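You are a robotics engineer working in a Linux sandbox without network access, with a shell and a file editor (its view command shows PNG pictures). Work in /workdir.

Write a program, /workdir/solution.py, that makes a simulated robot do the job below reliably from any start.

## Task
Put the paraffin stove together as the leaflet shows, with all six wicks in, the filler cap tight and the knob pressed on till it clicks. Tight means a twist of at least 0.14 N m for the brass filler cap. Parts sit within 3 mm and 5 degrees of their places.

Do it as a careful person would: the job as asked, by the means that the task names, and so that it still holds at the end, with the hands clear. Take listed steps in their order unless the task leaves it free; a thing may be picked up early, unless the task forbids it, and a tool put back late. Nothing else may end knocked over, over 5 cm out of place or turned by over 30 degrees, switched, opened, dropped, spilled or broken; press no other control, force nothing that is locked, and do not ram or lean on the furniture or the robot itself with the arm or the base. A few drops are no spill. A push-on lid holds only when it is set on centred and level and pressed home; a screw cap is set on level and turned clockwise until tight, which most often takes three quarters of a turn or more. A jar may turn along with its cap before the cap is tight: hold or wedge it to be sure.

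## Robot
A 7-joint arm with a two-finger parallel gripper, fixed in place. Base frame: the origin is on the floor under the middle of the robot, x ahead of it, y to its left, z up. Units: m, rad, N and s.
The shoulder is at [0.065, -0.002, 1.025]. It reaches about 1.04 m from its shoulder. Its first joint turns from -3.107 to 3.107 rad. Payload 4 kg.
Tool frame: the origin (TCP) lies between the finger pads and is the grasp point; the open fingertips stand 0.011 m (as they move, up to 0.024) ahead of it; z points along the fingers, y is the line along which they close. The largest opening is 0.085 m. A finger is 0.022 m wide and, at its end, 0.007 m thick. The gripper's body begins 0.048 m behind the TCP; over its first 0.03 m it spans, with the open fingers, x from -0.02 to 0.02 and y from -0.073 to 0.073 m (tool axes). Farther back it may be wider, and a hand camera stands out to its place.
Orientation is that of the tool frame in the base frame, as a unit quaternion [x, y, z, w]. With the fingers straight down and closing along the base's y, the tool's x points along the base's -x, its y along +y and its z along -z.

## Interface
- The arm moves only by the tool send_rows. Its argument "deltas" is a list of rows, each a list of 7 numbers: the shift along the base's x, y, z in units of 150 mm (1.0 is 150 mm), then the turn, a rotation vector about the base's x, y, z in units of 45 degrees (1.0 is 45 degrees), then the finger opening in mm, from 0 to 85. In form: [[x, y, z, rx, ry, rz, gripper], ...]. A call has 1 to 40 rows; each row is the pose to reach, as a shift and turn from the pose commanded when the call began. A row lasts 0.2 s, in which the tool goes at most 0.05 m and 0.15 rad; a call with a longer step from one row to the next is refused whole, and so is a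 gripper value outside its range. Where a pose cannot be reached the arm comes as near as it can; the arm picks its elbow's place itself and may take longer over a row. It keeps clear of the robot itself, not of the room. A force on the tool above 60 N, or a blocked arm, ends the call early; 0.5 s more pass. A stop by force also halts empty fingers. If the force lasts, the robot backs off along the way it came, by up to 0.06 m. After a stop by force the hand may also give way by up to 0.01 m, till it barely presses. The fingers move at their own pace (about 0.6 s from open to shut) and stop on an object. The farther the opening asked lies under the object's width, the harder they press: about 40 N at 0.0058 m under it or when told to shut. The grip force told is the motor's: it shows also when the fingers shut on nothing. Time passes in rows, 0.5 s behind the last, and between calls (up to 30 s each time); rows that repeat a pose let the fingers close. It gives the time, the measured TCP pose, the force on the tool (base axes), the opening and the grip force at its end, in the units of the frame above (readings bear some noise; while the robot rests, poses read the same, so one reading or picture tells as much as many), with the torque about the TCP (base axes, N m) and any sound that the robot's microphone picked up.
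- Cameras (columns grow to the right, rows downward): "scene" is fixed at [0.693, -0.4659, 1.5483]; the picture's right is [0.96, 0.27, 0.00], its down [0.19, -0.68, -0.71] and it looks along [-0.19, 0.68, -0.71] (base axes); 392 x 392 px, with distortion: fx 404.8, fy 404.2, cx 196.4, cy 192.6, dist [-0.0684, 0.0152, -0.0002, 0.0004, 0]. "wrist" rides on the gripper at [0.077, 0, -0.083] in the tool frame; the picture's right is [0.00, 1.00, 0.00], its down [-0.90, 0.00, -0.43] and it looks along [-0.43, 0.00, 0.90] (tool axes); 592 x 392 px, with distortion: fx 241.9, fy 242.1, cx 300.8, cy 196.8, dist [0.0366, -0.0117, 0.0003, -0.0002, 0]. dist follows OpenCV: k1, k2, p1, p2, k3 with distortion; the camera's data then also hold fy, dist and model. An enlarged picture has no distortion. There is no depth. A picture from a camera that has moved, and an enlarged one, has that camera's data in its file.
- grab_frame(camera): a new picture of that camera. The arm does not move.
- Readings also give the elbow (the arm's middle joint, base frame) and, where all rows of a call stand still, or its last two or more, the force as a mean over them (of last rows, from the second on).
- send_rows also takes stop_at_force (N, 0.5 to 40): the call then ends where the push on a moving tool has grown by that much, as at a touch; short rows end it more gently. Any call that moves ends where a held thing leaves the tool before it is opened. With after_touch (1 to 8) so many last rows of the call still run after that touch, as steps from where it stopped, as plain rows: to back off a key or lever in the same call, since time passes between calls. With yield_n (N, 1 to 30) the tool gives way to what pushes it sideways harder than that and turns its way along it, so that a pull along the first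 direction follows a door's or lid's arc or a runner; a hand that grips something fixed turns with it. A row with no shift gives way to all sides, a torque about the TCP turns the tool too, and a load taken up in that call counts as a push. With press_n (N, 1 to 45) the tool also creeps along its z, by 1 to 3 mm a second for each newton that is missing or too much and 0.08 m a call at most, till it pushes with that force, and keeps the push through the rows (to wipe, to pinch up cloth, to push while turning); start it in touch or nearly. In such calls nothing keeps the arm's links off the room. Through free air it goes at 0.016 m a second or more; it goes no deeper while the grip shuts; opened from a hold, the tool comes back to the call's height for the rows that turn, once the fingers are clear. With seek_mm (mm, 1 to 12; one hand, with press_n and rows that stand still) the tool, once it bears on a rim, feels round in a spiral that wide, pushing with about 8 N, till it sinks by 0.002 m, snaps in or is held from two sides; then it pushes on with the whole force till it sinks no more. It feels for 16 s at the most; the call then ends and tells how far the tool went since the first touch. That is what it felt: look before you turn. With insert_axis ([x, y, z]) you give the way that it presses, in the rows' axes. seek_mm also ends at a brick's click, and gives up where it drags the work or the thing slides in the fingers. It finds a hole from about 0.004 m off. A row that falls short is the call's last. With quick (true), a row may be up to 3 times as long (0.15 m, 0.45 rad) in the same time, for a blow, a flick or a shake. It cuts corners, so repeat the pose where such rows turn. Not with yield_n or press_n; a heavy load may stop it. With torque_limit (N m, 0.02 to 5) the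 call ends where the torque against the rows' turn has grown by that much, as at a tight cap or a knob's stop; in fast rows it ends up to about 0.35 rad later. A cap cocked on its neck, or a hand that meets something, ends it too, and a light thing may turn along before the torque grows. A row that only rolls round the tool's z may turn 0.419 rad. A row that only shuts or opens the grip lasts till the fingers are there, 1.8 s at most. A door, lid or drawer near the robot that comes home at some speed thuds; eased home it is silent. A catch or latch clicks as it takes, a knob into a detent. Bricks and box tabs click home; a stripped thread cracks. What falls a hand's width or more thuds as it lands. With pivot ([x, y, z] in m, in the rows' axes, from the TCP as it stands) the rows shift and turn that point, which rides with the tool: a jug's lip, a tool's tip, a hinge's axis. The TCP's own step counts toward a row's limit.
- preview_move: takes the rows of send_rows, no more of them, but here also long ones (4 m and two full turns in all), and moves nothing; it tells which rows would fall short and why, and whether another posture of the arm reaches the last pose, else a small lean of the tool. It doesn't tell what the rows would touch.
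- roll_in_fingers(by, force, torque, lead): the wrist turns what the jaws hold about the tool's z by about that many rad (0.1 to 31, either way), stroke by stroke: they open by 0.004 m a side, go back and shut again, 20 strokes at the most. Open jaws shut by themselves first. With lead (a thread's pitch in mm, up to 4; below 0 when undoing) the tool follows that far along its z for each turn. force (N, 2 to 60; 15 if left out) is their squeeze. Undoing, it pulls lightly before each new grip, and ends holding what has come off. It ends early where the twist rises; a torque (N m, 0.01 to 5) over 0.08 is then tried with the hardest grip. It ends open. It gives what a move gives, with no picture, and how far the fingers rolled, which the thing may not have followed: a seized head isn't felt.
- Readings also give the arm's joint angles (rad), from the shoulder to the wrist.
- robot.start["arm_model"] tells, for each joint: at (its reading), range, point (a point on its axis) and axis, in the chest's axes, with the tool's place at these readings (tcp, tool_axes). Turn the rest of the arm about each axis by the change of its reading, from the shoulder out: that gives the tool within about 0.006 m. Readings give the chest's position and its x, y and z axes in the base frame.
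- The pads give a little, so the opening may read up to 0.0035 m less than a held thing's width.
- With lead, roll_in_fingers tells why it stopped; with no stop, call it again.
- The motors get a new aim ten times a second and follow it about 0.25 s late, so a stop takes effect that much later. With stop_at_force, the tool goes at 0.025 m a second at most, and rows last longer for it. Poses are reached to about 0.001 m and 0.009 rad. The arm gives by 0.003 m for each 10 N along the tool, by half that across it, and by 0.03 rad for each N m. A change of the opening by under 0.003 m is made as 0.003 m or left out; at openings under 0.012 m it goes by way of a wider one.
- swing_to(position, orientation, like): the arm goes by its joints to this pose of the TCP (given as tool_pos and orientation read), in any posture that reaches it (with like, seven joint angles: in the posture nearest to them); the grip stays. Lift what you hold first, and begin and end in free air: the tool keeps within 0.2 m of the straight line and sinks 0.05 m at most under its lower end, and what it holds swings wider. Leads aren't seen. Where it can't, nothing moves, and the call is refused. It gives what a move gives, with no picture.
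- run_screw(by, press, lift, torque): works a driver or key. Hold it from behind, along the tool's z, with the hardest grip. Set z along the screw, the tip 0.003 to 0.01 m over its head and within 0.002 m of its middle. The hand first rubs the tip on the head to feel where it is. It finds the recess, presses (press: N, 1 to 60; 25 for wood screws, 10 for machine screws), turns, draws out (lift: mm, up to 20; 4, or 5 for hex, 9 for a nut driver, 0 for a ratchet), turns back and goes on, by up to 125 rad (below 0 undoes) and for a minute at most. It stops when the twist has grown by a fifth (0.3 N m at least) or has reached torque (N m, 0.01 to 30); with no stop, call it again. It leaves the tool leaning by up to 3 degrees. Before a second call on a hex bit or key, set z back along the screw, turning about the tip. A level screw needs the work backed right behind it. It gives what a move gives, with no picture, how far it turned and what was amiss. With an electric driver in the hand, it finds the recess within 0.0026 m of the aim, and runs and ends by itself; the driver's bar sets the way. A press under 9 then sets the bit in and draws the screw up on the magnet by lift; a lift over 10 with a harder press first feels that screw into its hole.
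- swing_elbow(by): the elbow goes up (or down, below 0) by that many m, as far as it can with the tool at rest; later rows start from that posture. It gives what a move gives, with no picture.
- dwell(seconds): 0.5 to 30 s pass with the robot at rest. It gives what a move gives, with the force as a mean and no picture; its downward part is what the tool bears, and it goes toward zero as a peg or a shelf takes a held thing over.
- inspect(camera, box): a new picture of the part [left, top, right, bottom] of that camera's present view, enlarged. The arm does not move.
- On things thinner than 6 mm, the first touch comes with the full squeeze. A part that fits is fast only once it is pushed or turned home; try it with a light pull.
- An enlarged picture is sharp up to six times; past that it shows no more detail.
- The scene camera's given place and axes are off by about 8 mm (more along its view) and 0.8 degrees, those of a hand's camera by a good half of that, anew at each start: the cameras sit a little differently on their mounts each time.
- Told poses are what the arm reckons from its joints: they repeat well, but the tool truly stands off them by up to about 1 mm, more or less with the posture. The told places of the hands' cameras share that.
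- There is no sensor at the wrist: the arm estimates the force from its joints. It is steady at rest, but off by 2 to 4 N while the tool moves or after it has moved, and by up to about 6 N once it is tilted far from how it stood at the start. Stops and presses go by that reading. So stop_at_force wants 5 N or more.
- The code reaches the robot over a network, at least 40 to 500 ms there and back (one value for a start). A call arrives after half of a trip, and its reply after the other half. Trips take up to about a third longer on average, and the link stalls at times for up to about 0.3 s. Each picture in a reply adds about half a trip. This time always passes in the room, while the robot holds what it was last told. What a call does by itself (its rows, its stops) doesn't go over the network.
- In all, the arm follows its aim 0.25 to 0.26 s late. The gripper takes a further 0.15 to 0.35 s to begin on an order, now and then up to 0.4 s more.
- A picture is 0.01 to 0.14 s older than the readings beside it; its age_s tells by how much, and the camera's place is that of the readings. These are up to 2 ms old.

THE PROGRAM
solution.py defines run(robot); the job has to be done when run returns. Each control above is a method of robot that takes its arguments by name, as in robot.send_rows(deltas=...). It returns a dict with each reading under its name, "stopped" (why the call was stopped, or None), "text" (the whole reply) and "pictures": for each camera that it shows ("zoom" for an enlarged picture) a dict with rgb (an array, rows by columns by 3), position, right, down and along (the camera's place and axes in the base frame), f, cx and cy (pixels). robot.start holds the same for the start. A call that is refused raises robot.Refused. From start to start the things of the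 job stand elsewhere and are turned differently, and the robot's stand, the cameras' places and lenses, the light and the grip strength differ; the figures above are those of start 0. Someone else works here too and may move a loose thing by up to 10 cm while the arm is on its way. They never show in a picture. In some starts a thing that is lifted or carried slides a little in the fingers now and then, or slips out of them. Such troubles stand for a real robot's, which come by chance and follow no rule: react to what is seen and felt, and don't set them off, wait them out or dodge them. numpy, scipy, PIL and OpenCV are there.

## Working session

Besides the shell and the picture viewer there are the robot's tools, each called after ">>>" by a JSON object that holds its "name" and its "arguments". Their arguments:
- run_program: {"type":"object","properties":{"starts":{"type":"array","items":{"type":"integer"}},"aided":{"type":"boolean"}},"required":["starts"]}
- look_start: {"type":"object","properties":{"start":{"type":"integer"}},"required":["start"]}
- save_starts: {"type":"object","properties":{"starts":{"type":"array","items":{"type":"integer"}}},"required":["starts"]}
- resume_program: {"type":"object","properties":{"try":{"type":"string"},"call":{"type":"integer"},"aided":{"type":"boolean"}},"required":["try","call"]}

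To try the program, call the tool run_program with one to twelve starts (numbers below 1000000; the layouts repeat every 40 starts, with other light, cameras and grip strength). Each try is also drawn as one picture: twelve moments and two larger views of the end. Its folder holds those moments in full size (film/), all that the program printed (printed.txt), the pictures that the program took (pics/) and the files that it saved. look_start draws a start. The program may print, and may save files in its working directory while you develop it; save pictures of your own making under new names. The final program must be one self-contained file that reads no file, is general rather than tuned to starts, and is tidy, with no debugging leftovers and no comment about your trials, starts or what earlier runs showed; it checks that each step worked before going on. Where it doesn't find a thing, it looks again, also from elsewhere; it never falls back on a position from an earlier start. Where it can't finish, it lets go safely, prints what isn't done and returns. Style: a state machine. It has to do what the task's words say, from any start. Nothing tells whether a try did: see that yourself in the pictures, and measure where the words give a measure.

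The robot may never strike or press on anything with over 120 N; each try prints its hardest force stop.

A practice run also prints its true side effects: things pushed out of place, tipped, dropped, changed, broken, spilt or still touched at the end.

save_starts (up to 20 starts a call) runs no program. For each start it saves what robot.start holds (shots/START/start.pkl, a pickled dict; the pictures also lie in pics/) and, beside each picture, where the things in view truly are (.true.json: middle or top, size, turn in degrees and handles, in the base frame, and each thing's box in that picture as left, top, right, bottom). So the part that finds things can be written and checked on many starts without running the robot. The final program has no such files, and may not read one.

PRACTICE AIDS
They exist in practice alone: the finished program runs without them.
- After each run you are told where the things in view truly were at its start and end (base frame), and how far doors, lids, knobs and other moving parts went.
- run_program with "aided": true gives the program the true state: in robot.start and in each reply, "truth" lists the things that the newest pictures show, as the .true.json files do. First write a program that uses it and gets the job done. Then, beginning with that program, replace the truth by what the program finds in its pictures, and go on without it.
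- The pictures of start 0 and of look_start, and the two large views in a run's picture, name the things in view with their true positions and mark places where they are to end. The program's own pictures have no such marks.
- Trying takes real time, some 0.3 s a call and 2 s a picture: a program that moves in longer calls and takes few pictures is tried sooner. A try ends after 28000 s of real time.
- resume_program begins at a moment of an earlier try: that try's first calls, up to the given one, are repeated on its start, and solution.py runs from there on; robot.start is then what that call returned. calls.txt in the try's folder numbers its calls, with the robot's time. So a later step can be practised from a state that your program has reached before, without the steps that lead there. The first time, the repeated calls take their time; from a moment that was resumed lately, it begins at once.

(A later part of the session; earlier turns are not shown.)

View /workdir/tmp/show.png

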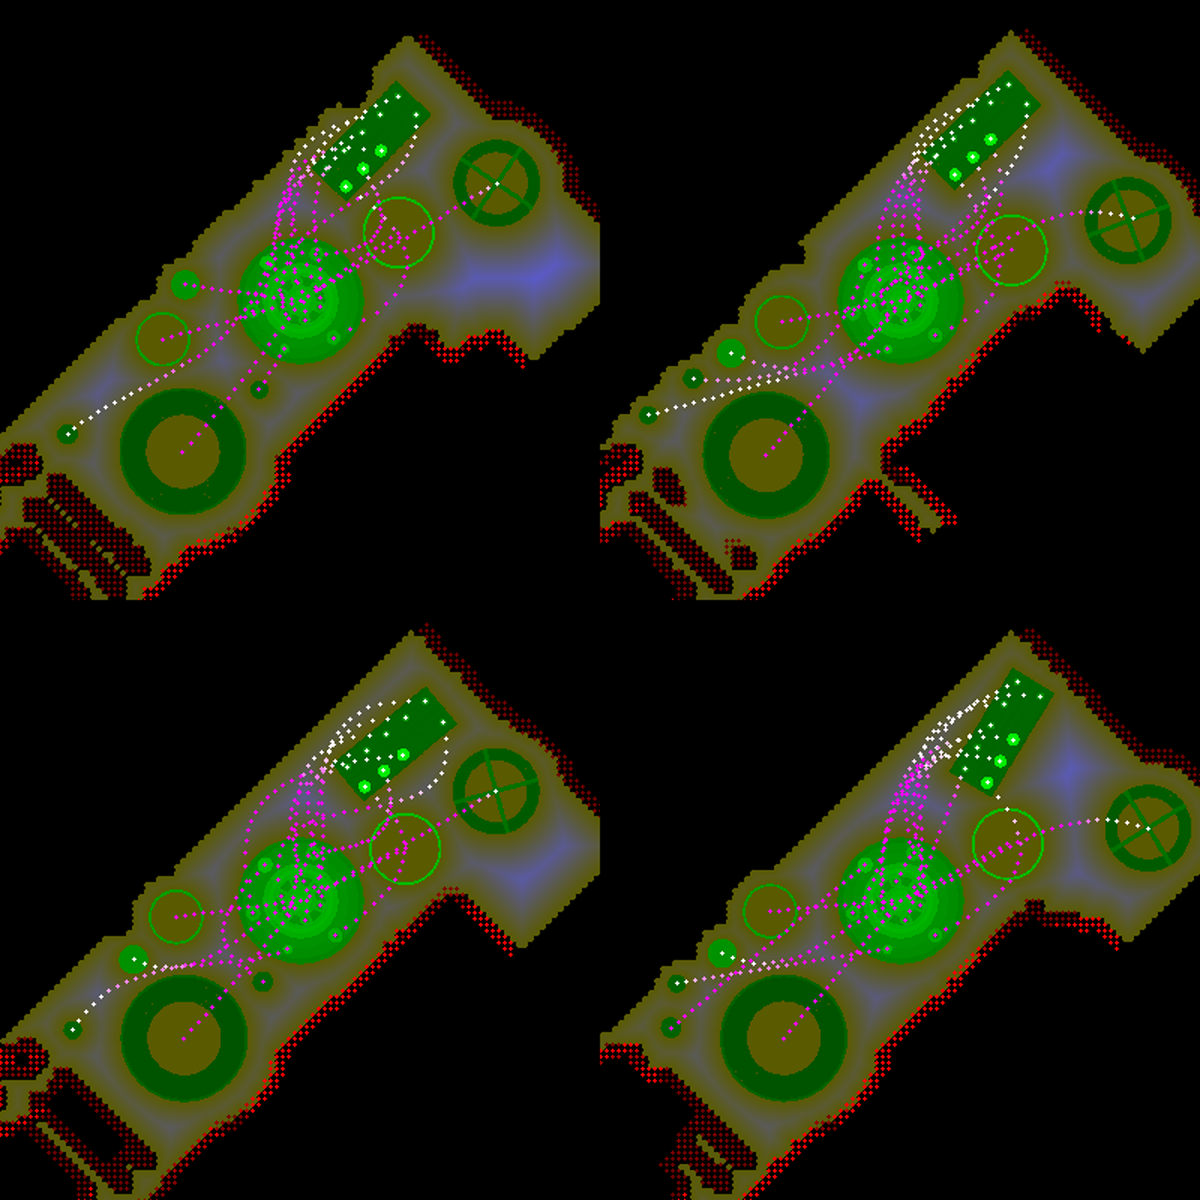

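```bash
cd /workdir && ls && wc -l src/*.py && cat mk.sh
```

```text
dev.py
exp
mk.sh
pics
prof.py
runs
shots
show.py
solution.py
src
src_v1
start0
sub.py
t1.py
t10.py
t11.py
t2.py
t3.py
t4.py
t5.py
t6.py
t7.py
t8.py
t9.py
tmp
tools.py
   22 src/a_head.py
  170 src/b_geom.py
  291 src/c_shapes.py
  294 src/d_view.py
  196 src/e_arm.py
  364 src/f_room.py
  265 src/g_eyes.py
  347 src/h_job.py
 1949 total
#!/bin/bash
cd /workdir; cat src/*.py "$@" > solution.py; python -c "import solution"
```

```bash
cd /workdir && cat src/a_*.py src/b_*.py src/c_*.py
```

```text
"""Puts the paraffin stove together in the leaflet's order.

Every part has a model of its edges and colours. The wrist camera finds the parts with these models, measures each
one again just before it is gripped and once more in the hand, and checks it on its seat. A state machine takes one
part after the other through find, pick, carry, seat, fasten and check.

Poses are 4 x 4 matrices in the base frame. Lengths are in metres, those in the tables of shapes in millimetres.
"""
import re
from collections import namedtuple
from functools import cached_property
from itertools import product

import cv2
import numpy as np
from scipy import ndimage
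from scipy.spatial.transform import Rotation

MM = 0.001
DEG = np.pi / 180
UP = np.array([0.0, 0.0, 1.0])
SHOULDER = np.array([0.065, -0.002, 1.025])


# ---------------------------------------------------------------- geometry

def norm(v):
    return np.linalg.norm(v, axis=-1)


def unit(v):
    v = np.asarray(v, float)
    return v / np.maximum(norm(v), 1e-12)[..., None]


def wrap(angle, period=2 * np.pi):
    return (angle + period / 2) % period - period / 2


def compass(angle):
    """Level unit vectors at these angles from the x axis."""
    return np.stack([np.cos(angle), np.sin(angle), np.zeros_like(angle, float)], -1)


def bearing(v):
    return float(np.arctan2(v[1], v[0]))


def angle_between(a, b):
    return float(np.arctan2(norm(np.cross(a, b)), np.dot(a, b)))


def flat_distance(a, b):
    return float(np.hypot(a[0] - b[0], a[1] - b[1]))


def at_height(point, z):
    return np.array([point[0], point[1], z], float)


def frame(origin=(0, 0, 0), rotvec=(0, 0, 0)):
    pose = np.eye(4)
    pose[:3, :3] = cv2.Rodrigues(np.array(rotvec, float))[0]
    pose[:3, 3] = origin
    return pose


def spin(angle):
    return frame(rotvec=UP * angle)


def origin(pose):
    return pose[:3, 3].copy()


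def axis(pose):
    return pose[:3, 2].copy()


def yaw(pose):
    return bearing(pose[:3, 0])


def rotvec_of(pose):
    return Rotation.from_matrix(pose[:3, :3]).as_rotvec()


def inverse(pose):
    return np.linalg.inv(pose)


def apply(pose, points):
    return np.asarray(points) @ pose[:3, :3].T + pose[:3, 3]


def moved(pose, shift):
    pose = pose.copy()
    pose[:3, 3] += shift
    return pose


def turned(pose, rotvec, pivot):
    return frame(pivot, rotvec) @ frame(-np.asarray(pivot)) @ pose


def swing(a, b):
    """The rotation vector of the shortest turn from direction a to direction b."""
    return unit(np.cross(a, b)) * angle_between(a, b)


def grid(half, step, u=(1, 0, 0), v=(0, 1, 0)):
    """Shifts that fill a square in the plane of u and v."""
    ticks = np.arange(-round(half / step), round(half / step) + 1) * step
    return (ticks[:, None, None] * np.array(u) + ticks[None, :, None] * np.array(v)).reshape(-1, 3)


def tilt_of(pose):
    return angle_between(axis(pose), UP)


def hand_down(point, heading, pitch=0.0):
    """The tool at a point, fingers down, its camera toward heading; pitch swings the fingers to the camera's side."""
    return frame(point, UP * heading) @ frame(rotvec=(np.pi, 0, 0)) @ frame(rotvec=(0, pitch, 0))


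def heading_of(tool):
    return bearing(tool[:3, 1]) + np.pi / 2


def pitch_of(tool):
    return float(np.arctan2(tool[2, 0], -tool[2, 2]))


def azimuth_of(point):
    return bearing(point - SHOULDER)


def rod_coordinates(points, rods):
    """For each point and each rod: the distance along the rod's axis from its foot, and the offset from the axis."""
    offset = np.asarray(points)[..., None, :] - rods[:, 0:3]
    along = (offset * rods[:, 3:6]).sum(-1)
    return along, offset - along[..., None] * rods[:, 3:6]


def place_rods(pose, rods):
    """Rods are hollow cylinders, one to a row: foot (3), direction (3), length, inner radius, outer radius."""
    return np.hstack([apply(pose, rods[:, 0:3]), rods[:, 3:6] @ pose[:3, :3].T, rods[:, 6:]])


def rod_distances(points, rods):
    """How far each point is from each rod; below zero inside it."""
    along, offset = rod_coordinates(points, rods)
    radius = norm(offset)
    across = np.maximum(radius - rods[:, 8], np.where(rods[:, 7] > 0, rods[:, 7] - radius, -1))
    beyond = np.maximum(-along, along - rods[:, 6])
    return np.hypot(np.maximum(across, 0), np.maximum(beyond, 0)) + np.minimum(np.maximum(across, beyond), 0)


def columns_over(rods):
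    """Upright columns that cover these rods, one to a row: x, y, radius, top."""
    columns = []
    for rod in rods:
        slant = norm(rod[3:5])
        lower, upper = sorted([rod[0:3], rod[0:3] + rod[3:6] * rod[6]], key=lambda end: end[2])
        for x, y, z in np.linspace(upper, lower, round(slant * rod[6] / max(rod[8], 8 * MM)) + 1):
            columns.append([x, y, rod[8], z + rod[8] * slant])
    return np.reshape(columns, (-1, 4))


def behind_rods(points, eye, rods):
    """Whether the line from each point to the eye runs through one of the rods."""
    along, offset = rod_coordinates(points, rods)
    eye_along, eye_offset = rod_coordinates(eye, rods)
    rise, run = eye_along - along + 1e-12, eye_offset - offset
    ends = np.stack([-along / rise, (rods[:, 6] - along) / rise])
    first, last = np.maximum(ends.min(0), 0), np.minimum(ends.max(0), 1)
    speed = (run * run).sum(-1) + 1e-12
    nearest = -(offset * run).sum(-1) / speed
    miss = (offset * offset).sum(-1) - nearest ** 2 * speed

    def share_within(radius):
        half = np.sqrt(np.maximum(radius ** 2 - miss, 0) / speed)
        return np.maximum(np.minimum(last, nearest + half) - np.maximum(first, nearest - half), 0)

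    inside = share_within(rods[:, 8] - 0.2 * MM) - share_within(rods[:, 7])
    return (inside * norm(eye - points)[:, None] > 1.5 * MM).any(1)


def behind_boxes(points, eye, boxes):
    """Whether the line from each point to the eye runs through one of the boxes, given as pairs of corners."""
    ends = (boxes - points[:, None, None]) / (eye - points + 1e-12)[:, None, None]
    return (np.maximum(ends.min(2).max(-1), 0) < np.minimum(ends.max(2).min(-1), 1)).any(1)


# ---------------------------------------------------------------- what the things look like

COLOURS = {
    "red": lambda r, g, b: (r > 2.2 * g + 8) & (r > 2.2 * b + 8),
    "brass": lambda r, g, b: (r > 1.15 * g) & (r < 2.2 * g) & (r > 2.4 * b + 8),
    "green": lambda r, g, b: (g > 1.45 * r + 3) & (g > 1.15 * b),
    "wood": lambda r, g, b: (r > 1.02 * g) & (g > 1.15 * b) & (r < 4 * b) & (r > 90),
    "white": lambda r, g, b: (b > 0.72 * r) & (r > 0.97 * b) & (r > 140),
    "pale": lambda r, g, b: (b > 0.5 * r) & (r > 0.97 * b) & (g < 1.15 * r) & (r > 55),
    "black": lambda r, g, b: (r < 55) & (g < 45) & (b < 45) & (g < 1.3 * r + 4),
    "dull": lambda r, g, b: (r < 2 * b + 5) & (b < r + 2) & (g < 1.05 * r + 2) & (g > 0.7 * r) & (r > 20) & (r < 170),
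    "grey": lambda r, g, b: (r < 1.5 * b + 10) & (b < 1.4 * r + 10) & (g < 1.25 * r + 8) & (g > 0.7 * r - 8),
}
COLOURS.update({"not " + name: lambda r, g, b, test=COLOURS[name]: ~test(r, g, b) for name in ("red", "brass", "wood")})
EDGE_BINS = 8

# An edge's cue is the mix of red, green and blue that is stronger inside the edge than outside it.
ANY, LIGHT, RED, GREEN = np.zeros(3), unit([1, 1, 1]), np.array([1, 0, 0]), np.array([0, 1, 0])
REDDER, GREENER, WARMER = unit([1, -1, 0]), unit([-1, 1, 0]), unit([1, 0, -1])


def circle(count):
    return compass((np.arange(count) + 0.5) * 2 * np.pi / count)


def marks_round(radius):
    """The directions in which a circle of this radius (mm) is sampled."""
    return circle(int(np.clip(8 * np.sqrt(radius), 12, 60)))


def layer_of(colour):
    return EDGE_BINS + list(COLOURS).index(colour)


class Shape:
    """The edges, colours and solids of a rigid thing. Its z runs up its axis from its foot."""

    def __init__(self):
        self.edges = np.zeros((0, 12))      # point, tangent, outward direction, cue
        self.sides = np.zeros((0, 5))       # radius, height, cue of points on the outline of a round side
        self.paints = np.zeros((0, 4))      # point, layer of its colour
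        self.halos = []                     # radius, layer of a colour that shows all round the thing
        self.rods = np.zeros((0, 9))
        self._surfaces = {}

    def _add_edges(self, points, tangents, outward, cue):
        rows = np.hstack(np.broadcast_arrays(points * MM, tangents, outward, cue))
        self.edges = np.vstack([self.edges, rows])
        return self

    def rim(self, radius, z, cue=ANY, at=0):
        out = marks_round(radius)
        return self._add_edges(at + out * radius + UP * z, np.cross(UP, out), out, cue)

    def line(self, a, b, outward):
        along = np.subtract(b, a)
        return self._add_edges(np.linspace(a, b, int(norm(along) / 7) + 2), unit(along), unit(outward), ANY)

    def side(self, radius, bottom, top, cue=ANY):
        heights = np.linspace(bottom, top, int(1.5 * np.sqrt(top - bottom)) + 1)
        self.sides = np.vstack([self.sides] + [[radius * MM, z * MM, *cue] for z in heights])
        return self

    def dab(self, colour, *points):
        self.paints = np.vstack([self.paints, np.c_[np.multiply(points, MM), np.full(len(points), layer_of(colour))]])
        return self

    def paint(self, colour, radius, *heights, at=0):
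        return self.dab(colour, *[at + out * radius + UP * z for z in heights for out in marks_round(radius)[::2]])

    def halo(self, colour, radius):
        self.halos.append((radius * MM, layer_of(colour)))
        return self

    def rod(self, a, b, inner, outer):
        along = np.subtract(b, a)
        row = [*np.multiply(a, MM), *unit(along), norm(along) * MM, inner * MM, outer * MM]
        self.rods = np.vstack([self.rods, row])
        return self

    def tube(self, inner, outer, bottom, top, at=0):
        return self.rod(at + UP * bottom, at + UP * top, inner, outer)

    def include(self, other, pose):
        """Adds the rims, colours and solids of another shape at a pose."""
        turn = pose[:3, :3].T
        edges = other.edges
        self.edges = np.vstack([self.edges, np.c_[apply(pose, edges[:, 0:3]), edges[:, 3:6] @ turn,
                                                  edges[:, 6:9] @ turn, edges[:, 9:12]]])
        self.paints = np.vstack([self.paints, np.c_[apply(pose, other.paints[:, :3]), other.paints[:, 3]]])
        self.rods = np.vstack([self.rods, place_rods(pose, other.rods)])

    def edges_from(self, eye):
        """All edges as they appear from a point in the shape's own frame."""
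        rows = [self.edges]
        radius, z, cue = self.sides[:, 0:1], self.sides[:, 1:2], self.sides[:, 2:]
        aside = np.arccos(np.minimum(radius[:, 0] / max(norm(eye[:2]), 1e-6), 1))
        for sign in (-1, 1):
            out = compass(bearing(eye) + sign * aside)
            rows.append(np.hstack(np.broadcast_arrays(out * radius + UP * z, UP, out, cue))[aside > 0.5])
        return np.vstack(rows)

    def halos_from(self, eye):
        """The colour marks round the shape as it appears from a point in its own frame."""
        ring = apply(frame(rotvec=swing(UP, eye - self.middle)), circle(24))
        marks = [np.c_[self.middle + ring * radius, np.full(len(ring), layer)] for radius, layer in self.halos]
        return np.reshape(marks, (-1, 4))

    def surface(self, spacing):
        """Points on the sides and ends of the solids, at most this far apart."""
        if spacing not in self._surfaces:
            points = []
            for rod in self.rods:
                length, inner, outer = rod[6:9]
                rings = [(outer, z) for z in np.linspace(0, length, int(length / spacing) + 2)]
                rings += product(np.arange(outer - spacing, inner, -spacing), (0, length))
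                own = [circle(int(2 * np.pi * radius / spacing) + 6) * radius + UP * z for radius, z in rings]
                points.append(apply(frame(rod[0:3], swing(UP, rod[3:6])), np.vstack(own)))
            self._surfaces[spacing] = np.vstack(points)
        return self._surfaces[spacing]

    @property
    def skin(self):
        return self.surface(30 * MM)

    @cached_property
    def middle(self):
        return (self.skin.min(0) + self.skin.max(0)) / 2

    @cached_property
    def extent(self):
        return norm(self.skin - self.middle).max()


DECK = 85
TUBES = [33 * compass(angle * DEG) for angle in range(0, 360, 60)]
SOCKETS = [82 * compass(angle * DEG) for angle in (90, 210, 330)]
NECK = 84 * compass(-90 * DEG)
SPINDLE = 84 * compass(30 * DEG)
RACK_HOLES = [np.array([x, y, 5.0]) for x in range(-84, 85, 42) for y in (-22, 22)]


def tank_shape():
    shape = Shape().tube(0, 104, 0, 48).tube(0, 95, 48, 56).tube(0, 78, 56, 60)
    shape.tube(0, 24.5, 56, DECK).tube(0, 16.4, DECK, 92).tube(41.1, 61.5, 56, DECK).tube(47.7, 52.4, DECK, 92)
    shape.tube(0, 3, 56, 99, SPINDLE).tube(0, 7, 56, 87, SPINDLE).tube(0, 11, 56, 100, NECK)
    shape.rim(16.4, 92).rim(41.1, DECK, -LIGHT).rim(52.4, 92).rim(61.5, DECK, REDDER)
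    shape.rim(104.1, 48, GREENER).rim(8.7, 100, -RED, NECK).rim(11, 100, RED, NECK)
    shape.paint("green", 72, 62).paint("green", 92, 57).paint("brass", 10, 100, at=NECK)
    for at in TUBES:
        shape.rim(8.56, DECK, RED, at).tube(5.3, 8.56, 56, DECK, at)
    for at in SOCKETS:
        shape.rim(7.96, DECK, -GREEN, at).rim(10.6, DECK, GREEN, at).tube(6.3, 10.6, 56, DECK, at)
    return shape


def rack_shape():
    shape = Shape()
    for sign in (-1, 1):
        shape.line((-98, 40 * sign, 22), (98, 40 * sign, 22), (0, sign, 0))
        shape.line((100.5 * sign, -38, 22), (100.5 * sign, 38, 22), (sign, 0, 0))
        for y in (7.5 * sign, 22 * sign, 29 * sign):
            shape.rod((-100, y, 11), (100, y, 11), 0, 11)
    for x, y in product(range(-63, 64, 42), (-28, 0, 28)):
        shape.dab("wood", (x, y, 22))
    for x, y in [*product((-80, -30, 30, 80), (-53, 53)), *product((-113, 113), (-20, 20))]:
        shape.dab("not wood", (x, y, 0))
    return shape


def knob_shape():
    shape = Shape().tube(0, 13.9, 0, 16.5).tube(0, 12.4, 16.5, 18)
    shape.rim(13.9, 16.5, RED).rim(13.9, 0, REDDER).rim(4, 0, -RED).side(14.2, 2, 15, REDDER)
    return shape.paint("red", 10, 0, 18).paint("red", 4, 18).paint("red", 14, 8).halo("not red", 19.5)


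def cap_shape():
    shape = Shape().tube(0, 15.8, 0, 15.8).tube(0, 14.8, 15.8, 17)
    shape.rim(16, 16, RED).rim(15.8, -0.5, WARMER).rim(12, 0, -RED).side(16, 2, 14, WARMER)
    shape.paint("brass", 12, 17).paint("brass", 5, 17).paint("brass", 16, 8).paint("brass", 14.5, 0)
    return shape.halo("not brass", 21)


def wick_shape():
    shape = Shape().tube(0, 5, 3, 52).tube(0, 4, 0, 54)
    shape.rim(4, 54.2).rim(4.95, 16.6).rim(5, 3.8).side(4.95, 19, 51).side(4.95, 5, 15)
    return shape.paint("pale", 2.5, 54).paint("pale", 5, 28, 38, 48).paint("brass", 5, 5, 9, 13)


def inner_shape():
    shape = Shape().tube(0, 23, 0, 59).tube(0, 22, 59, 60)
    shape.rim(21.9, 60.2).rim(23, 58).rim(22.9, 0).rim(20, 0).side(23, 4, 56)
    return shape.paint("dull", 17, 60).paint("dull", 8, 60).paint("dull", 23, 20, 40)


def outer_shape():
    shape = Shape().tube(41.5, 44.4, 0, 70)
    shape.rim(41.5, 70).rim(44.4, 70).rim(41.5, 0).rim(44.4, 0).side(44.4, 4, 66)
    return shape.paint("grey", 43, 0, 70)


def chimney_shape():
    shape = Shape().tube(56.1, 59, 0, 95)
    shape.rim(56.1, 95, -GREEN).rim(59, 95).rim(56.1, 0, -GREENER).rim(59, 0, GREENER).side(59, 4, 91, GREENER)
    return shape.paint("green", 57.5, 0, 95).paint("green", 59, 45).paint("green", 56, 45)


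def leg_shape():
    shape = Shape().tube(0, 6, 0, 132).tube(0, 9, 132, 135).tube(0, 4, 135, 139).tube(0, 2, 139, 147)
    shape.rim(8.9, 135).rim(4.1, 135.4).rim(1, 147).rim(6, 1.8).side(5.95, 4, 66).side(5.95, 70, 128)
    return shape.paint("grey", 6.5, 135).paint("grey", 6, 30, 60, 90)


def ring_shape():
    shape = Shape().tube(61.9, 104.8, 0, 4).tube(101.4, 104.8, 4, 16.6)
    shape.rim(61.9, 0, LIGHT).rim(61.9, 4, LIGHT).rim(104.8, 16.6, -LIGHT).rim(104.8, 0, -LIGHT)
    for at in SOCKETS:
        shape.rim(4.7, 3, ANY, at)
    return shape.paint("black", 70, 0, 4).paint("black", 95, 0, 4)


def pan_shape():
    shape = Shape().tube(52.7, 71, 0, 10.6).rim(52.7, 10.6).rim(71, 10.6).paint("grey", 62, 0, 10.6)
    for quarter in range(4):
        along, across = compass(quarter * 90 * DEG), compass((quarter + 1) * 90 * DEG)
        shape.rod(UP * 28.5, UP * 28.5 + along * 71, 0, 2.5).rod(UP * 20, UP * 20 + along * 71, 0, 2.5)
        for out in (across, -across):
            shape.line(along * 8 + out * 2.5 + UP * 31, along * 68 + out * 2.5 + UP * 31, out)
    return shape


# A way to hold a part. The pads close along the shape's y on the point contact (mm), where it is width (mm) thick.
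# The angle between the fingers and the part's axis lies within leans (degrees).
# The hand may come slewed (a rotation vector in degrees) where the closing jaws turn the part into line.
Hold = namedtuple("Hold", "leans contact width slew cost", defaults=((0, 0, 0), 0))


def by_the_wall(leans, radius, z, width, cant=0):
    return [Hold(leans, (0, side * radius, z), width, (-side * cant, 0, 0), 0.3 * cant) for side in (1, -1)]


class Kind:
    """A kind of thing and how it is handled.

    symmetry: the turn (degrees) about its axis after which it looks the same; 0 if it is round.
    lean: the angle (degrees) between the fingers and its axis that suits it best.
    grip_turn: its holds are as good after any turn about its axis by a multiple of this angle (degrees).
    tilts: the angles (degrees) between its axis and the vertical at which it rests on a bare table.
    """

    def __init__(self, name, shape, holds=(), symmetry=0, lean=10, grip_turn=15, tilts=(0, 90, 180)):
        self.name, self.shape, self.holds, self.tilts = name, shape, holds, tilts
        self.symmetry, self.lean, self.grip_turn = symmetry * DEG, lean * DEG, grip_turn * DEG


TANK = Kind("tank", tank_shape(), symmetry=360, tilts=[0])
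RACK = Kind("rack", rack_shape(), symmetry=180, tilts=[0])
KNOB = Kind("knob", knob_shape(), [Hold((0, 120), (0, 0, 11), 27.5), Hold((125, 180), (0, 0, 7), 27.5)])
CAP = Kind("filler cap", cap_shape(), [Hold((0, 120), (0, 0, 10.5), 31.6), Hold((125, 180), (0, 0, 6.5), 31.6)])
WICK = Kind("wick", wick_shape(), lean=15,
            holds=[Hold((0, 30), (0, 0, 48), 10), Hold((35, 130), (0, 0, 42), 10), Hold((135, 180), (0, 0, 10), 10)])
INNER = Kind("inner sleeve", inner_shape(), lean=15,
             holds=[Hold((0, 30), (0, 0, 46), 45), Hold((35, 130), (0, 0, 40), 45), Hold((135, 180), (0, 0, 16), 45)])
OUTER = Kind("outer sleeve", outer_shape(), by_the_wall((0, 20), 43, 61, 4) + by_the_wall((25, 50), 43, 59, 4),
             tilts=(0, 90))
CHIMNEY = Kind("chimney", chimney_shape(), by_the_wall((0, 50), 57.5, 84, 2.5), tilts=(0, 90))
LEG = Kind("leg", leg_shape(), lean=15, tilts=(0, 90),
           holds=[Hold((0, 25), (0, 0, 128), 17.7), Hold((40, 130), (0, 0, 105), 12)])
RING = Kind("top ring", ring_shape(), symmetry=120, lean=0, tilts=[0],
            holds=[*by_the_wall((5, 10), 103.1, 14.4, 2.5),
                   *(hold for cant in (0, 8, 16) for hold in by_the_wall((0, 0), 103.1, 12.5, 2.5, cant))])
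PAN = Kind("pan support", pan_shape(), symmetry=90, lean=25, grip_turn=90, tilts=[0],
           holds=[Hold((0, 50), (-out, 0, 20), 6, (0, 0, slew), 0.1 * abs(slew) + 0.03 * (out - 24))
                  for out in (24, 36) for slew in (0, -12, 12, -22, 22)])

# seat: where the part's foot comes to rest (mm, tank's frame). entry: its foot's height where it meets its guide.
# drop: from how far over its seat it slides home by itself. sink: how far it goes down when it is made fast.
Step = namedtuple("Step", "kind seat entry drop sink", defaults=(0, 0))
STEPS = [
    Step(KNOB, SPINDLE + UP * 89.4, 99, sink=1.1),
    Step(CAP, NECK + UP * 92, 100, sink=4),
    *[Step(WICK, TUBES[k] + UP * 55, 85, drop=21) for k in (1, 2, 0, 3, 5, 4)],
    Step(INNER, UP * DECK, 109),
    Step(OUTER, UP * DECK, 109),
    Step(CHIMNEY, UP * DECK, 106),
    *[Step(LEG, at + UP * 55, 85, drop=14) for at in SOCKETS],
    Step(RING, UP * 190, 202),
    Step(PAN, UP * 188, 200),
]
```

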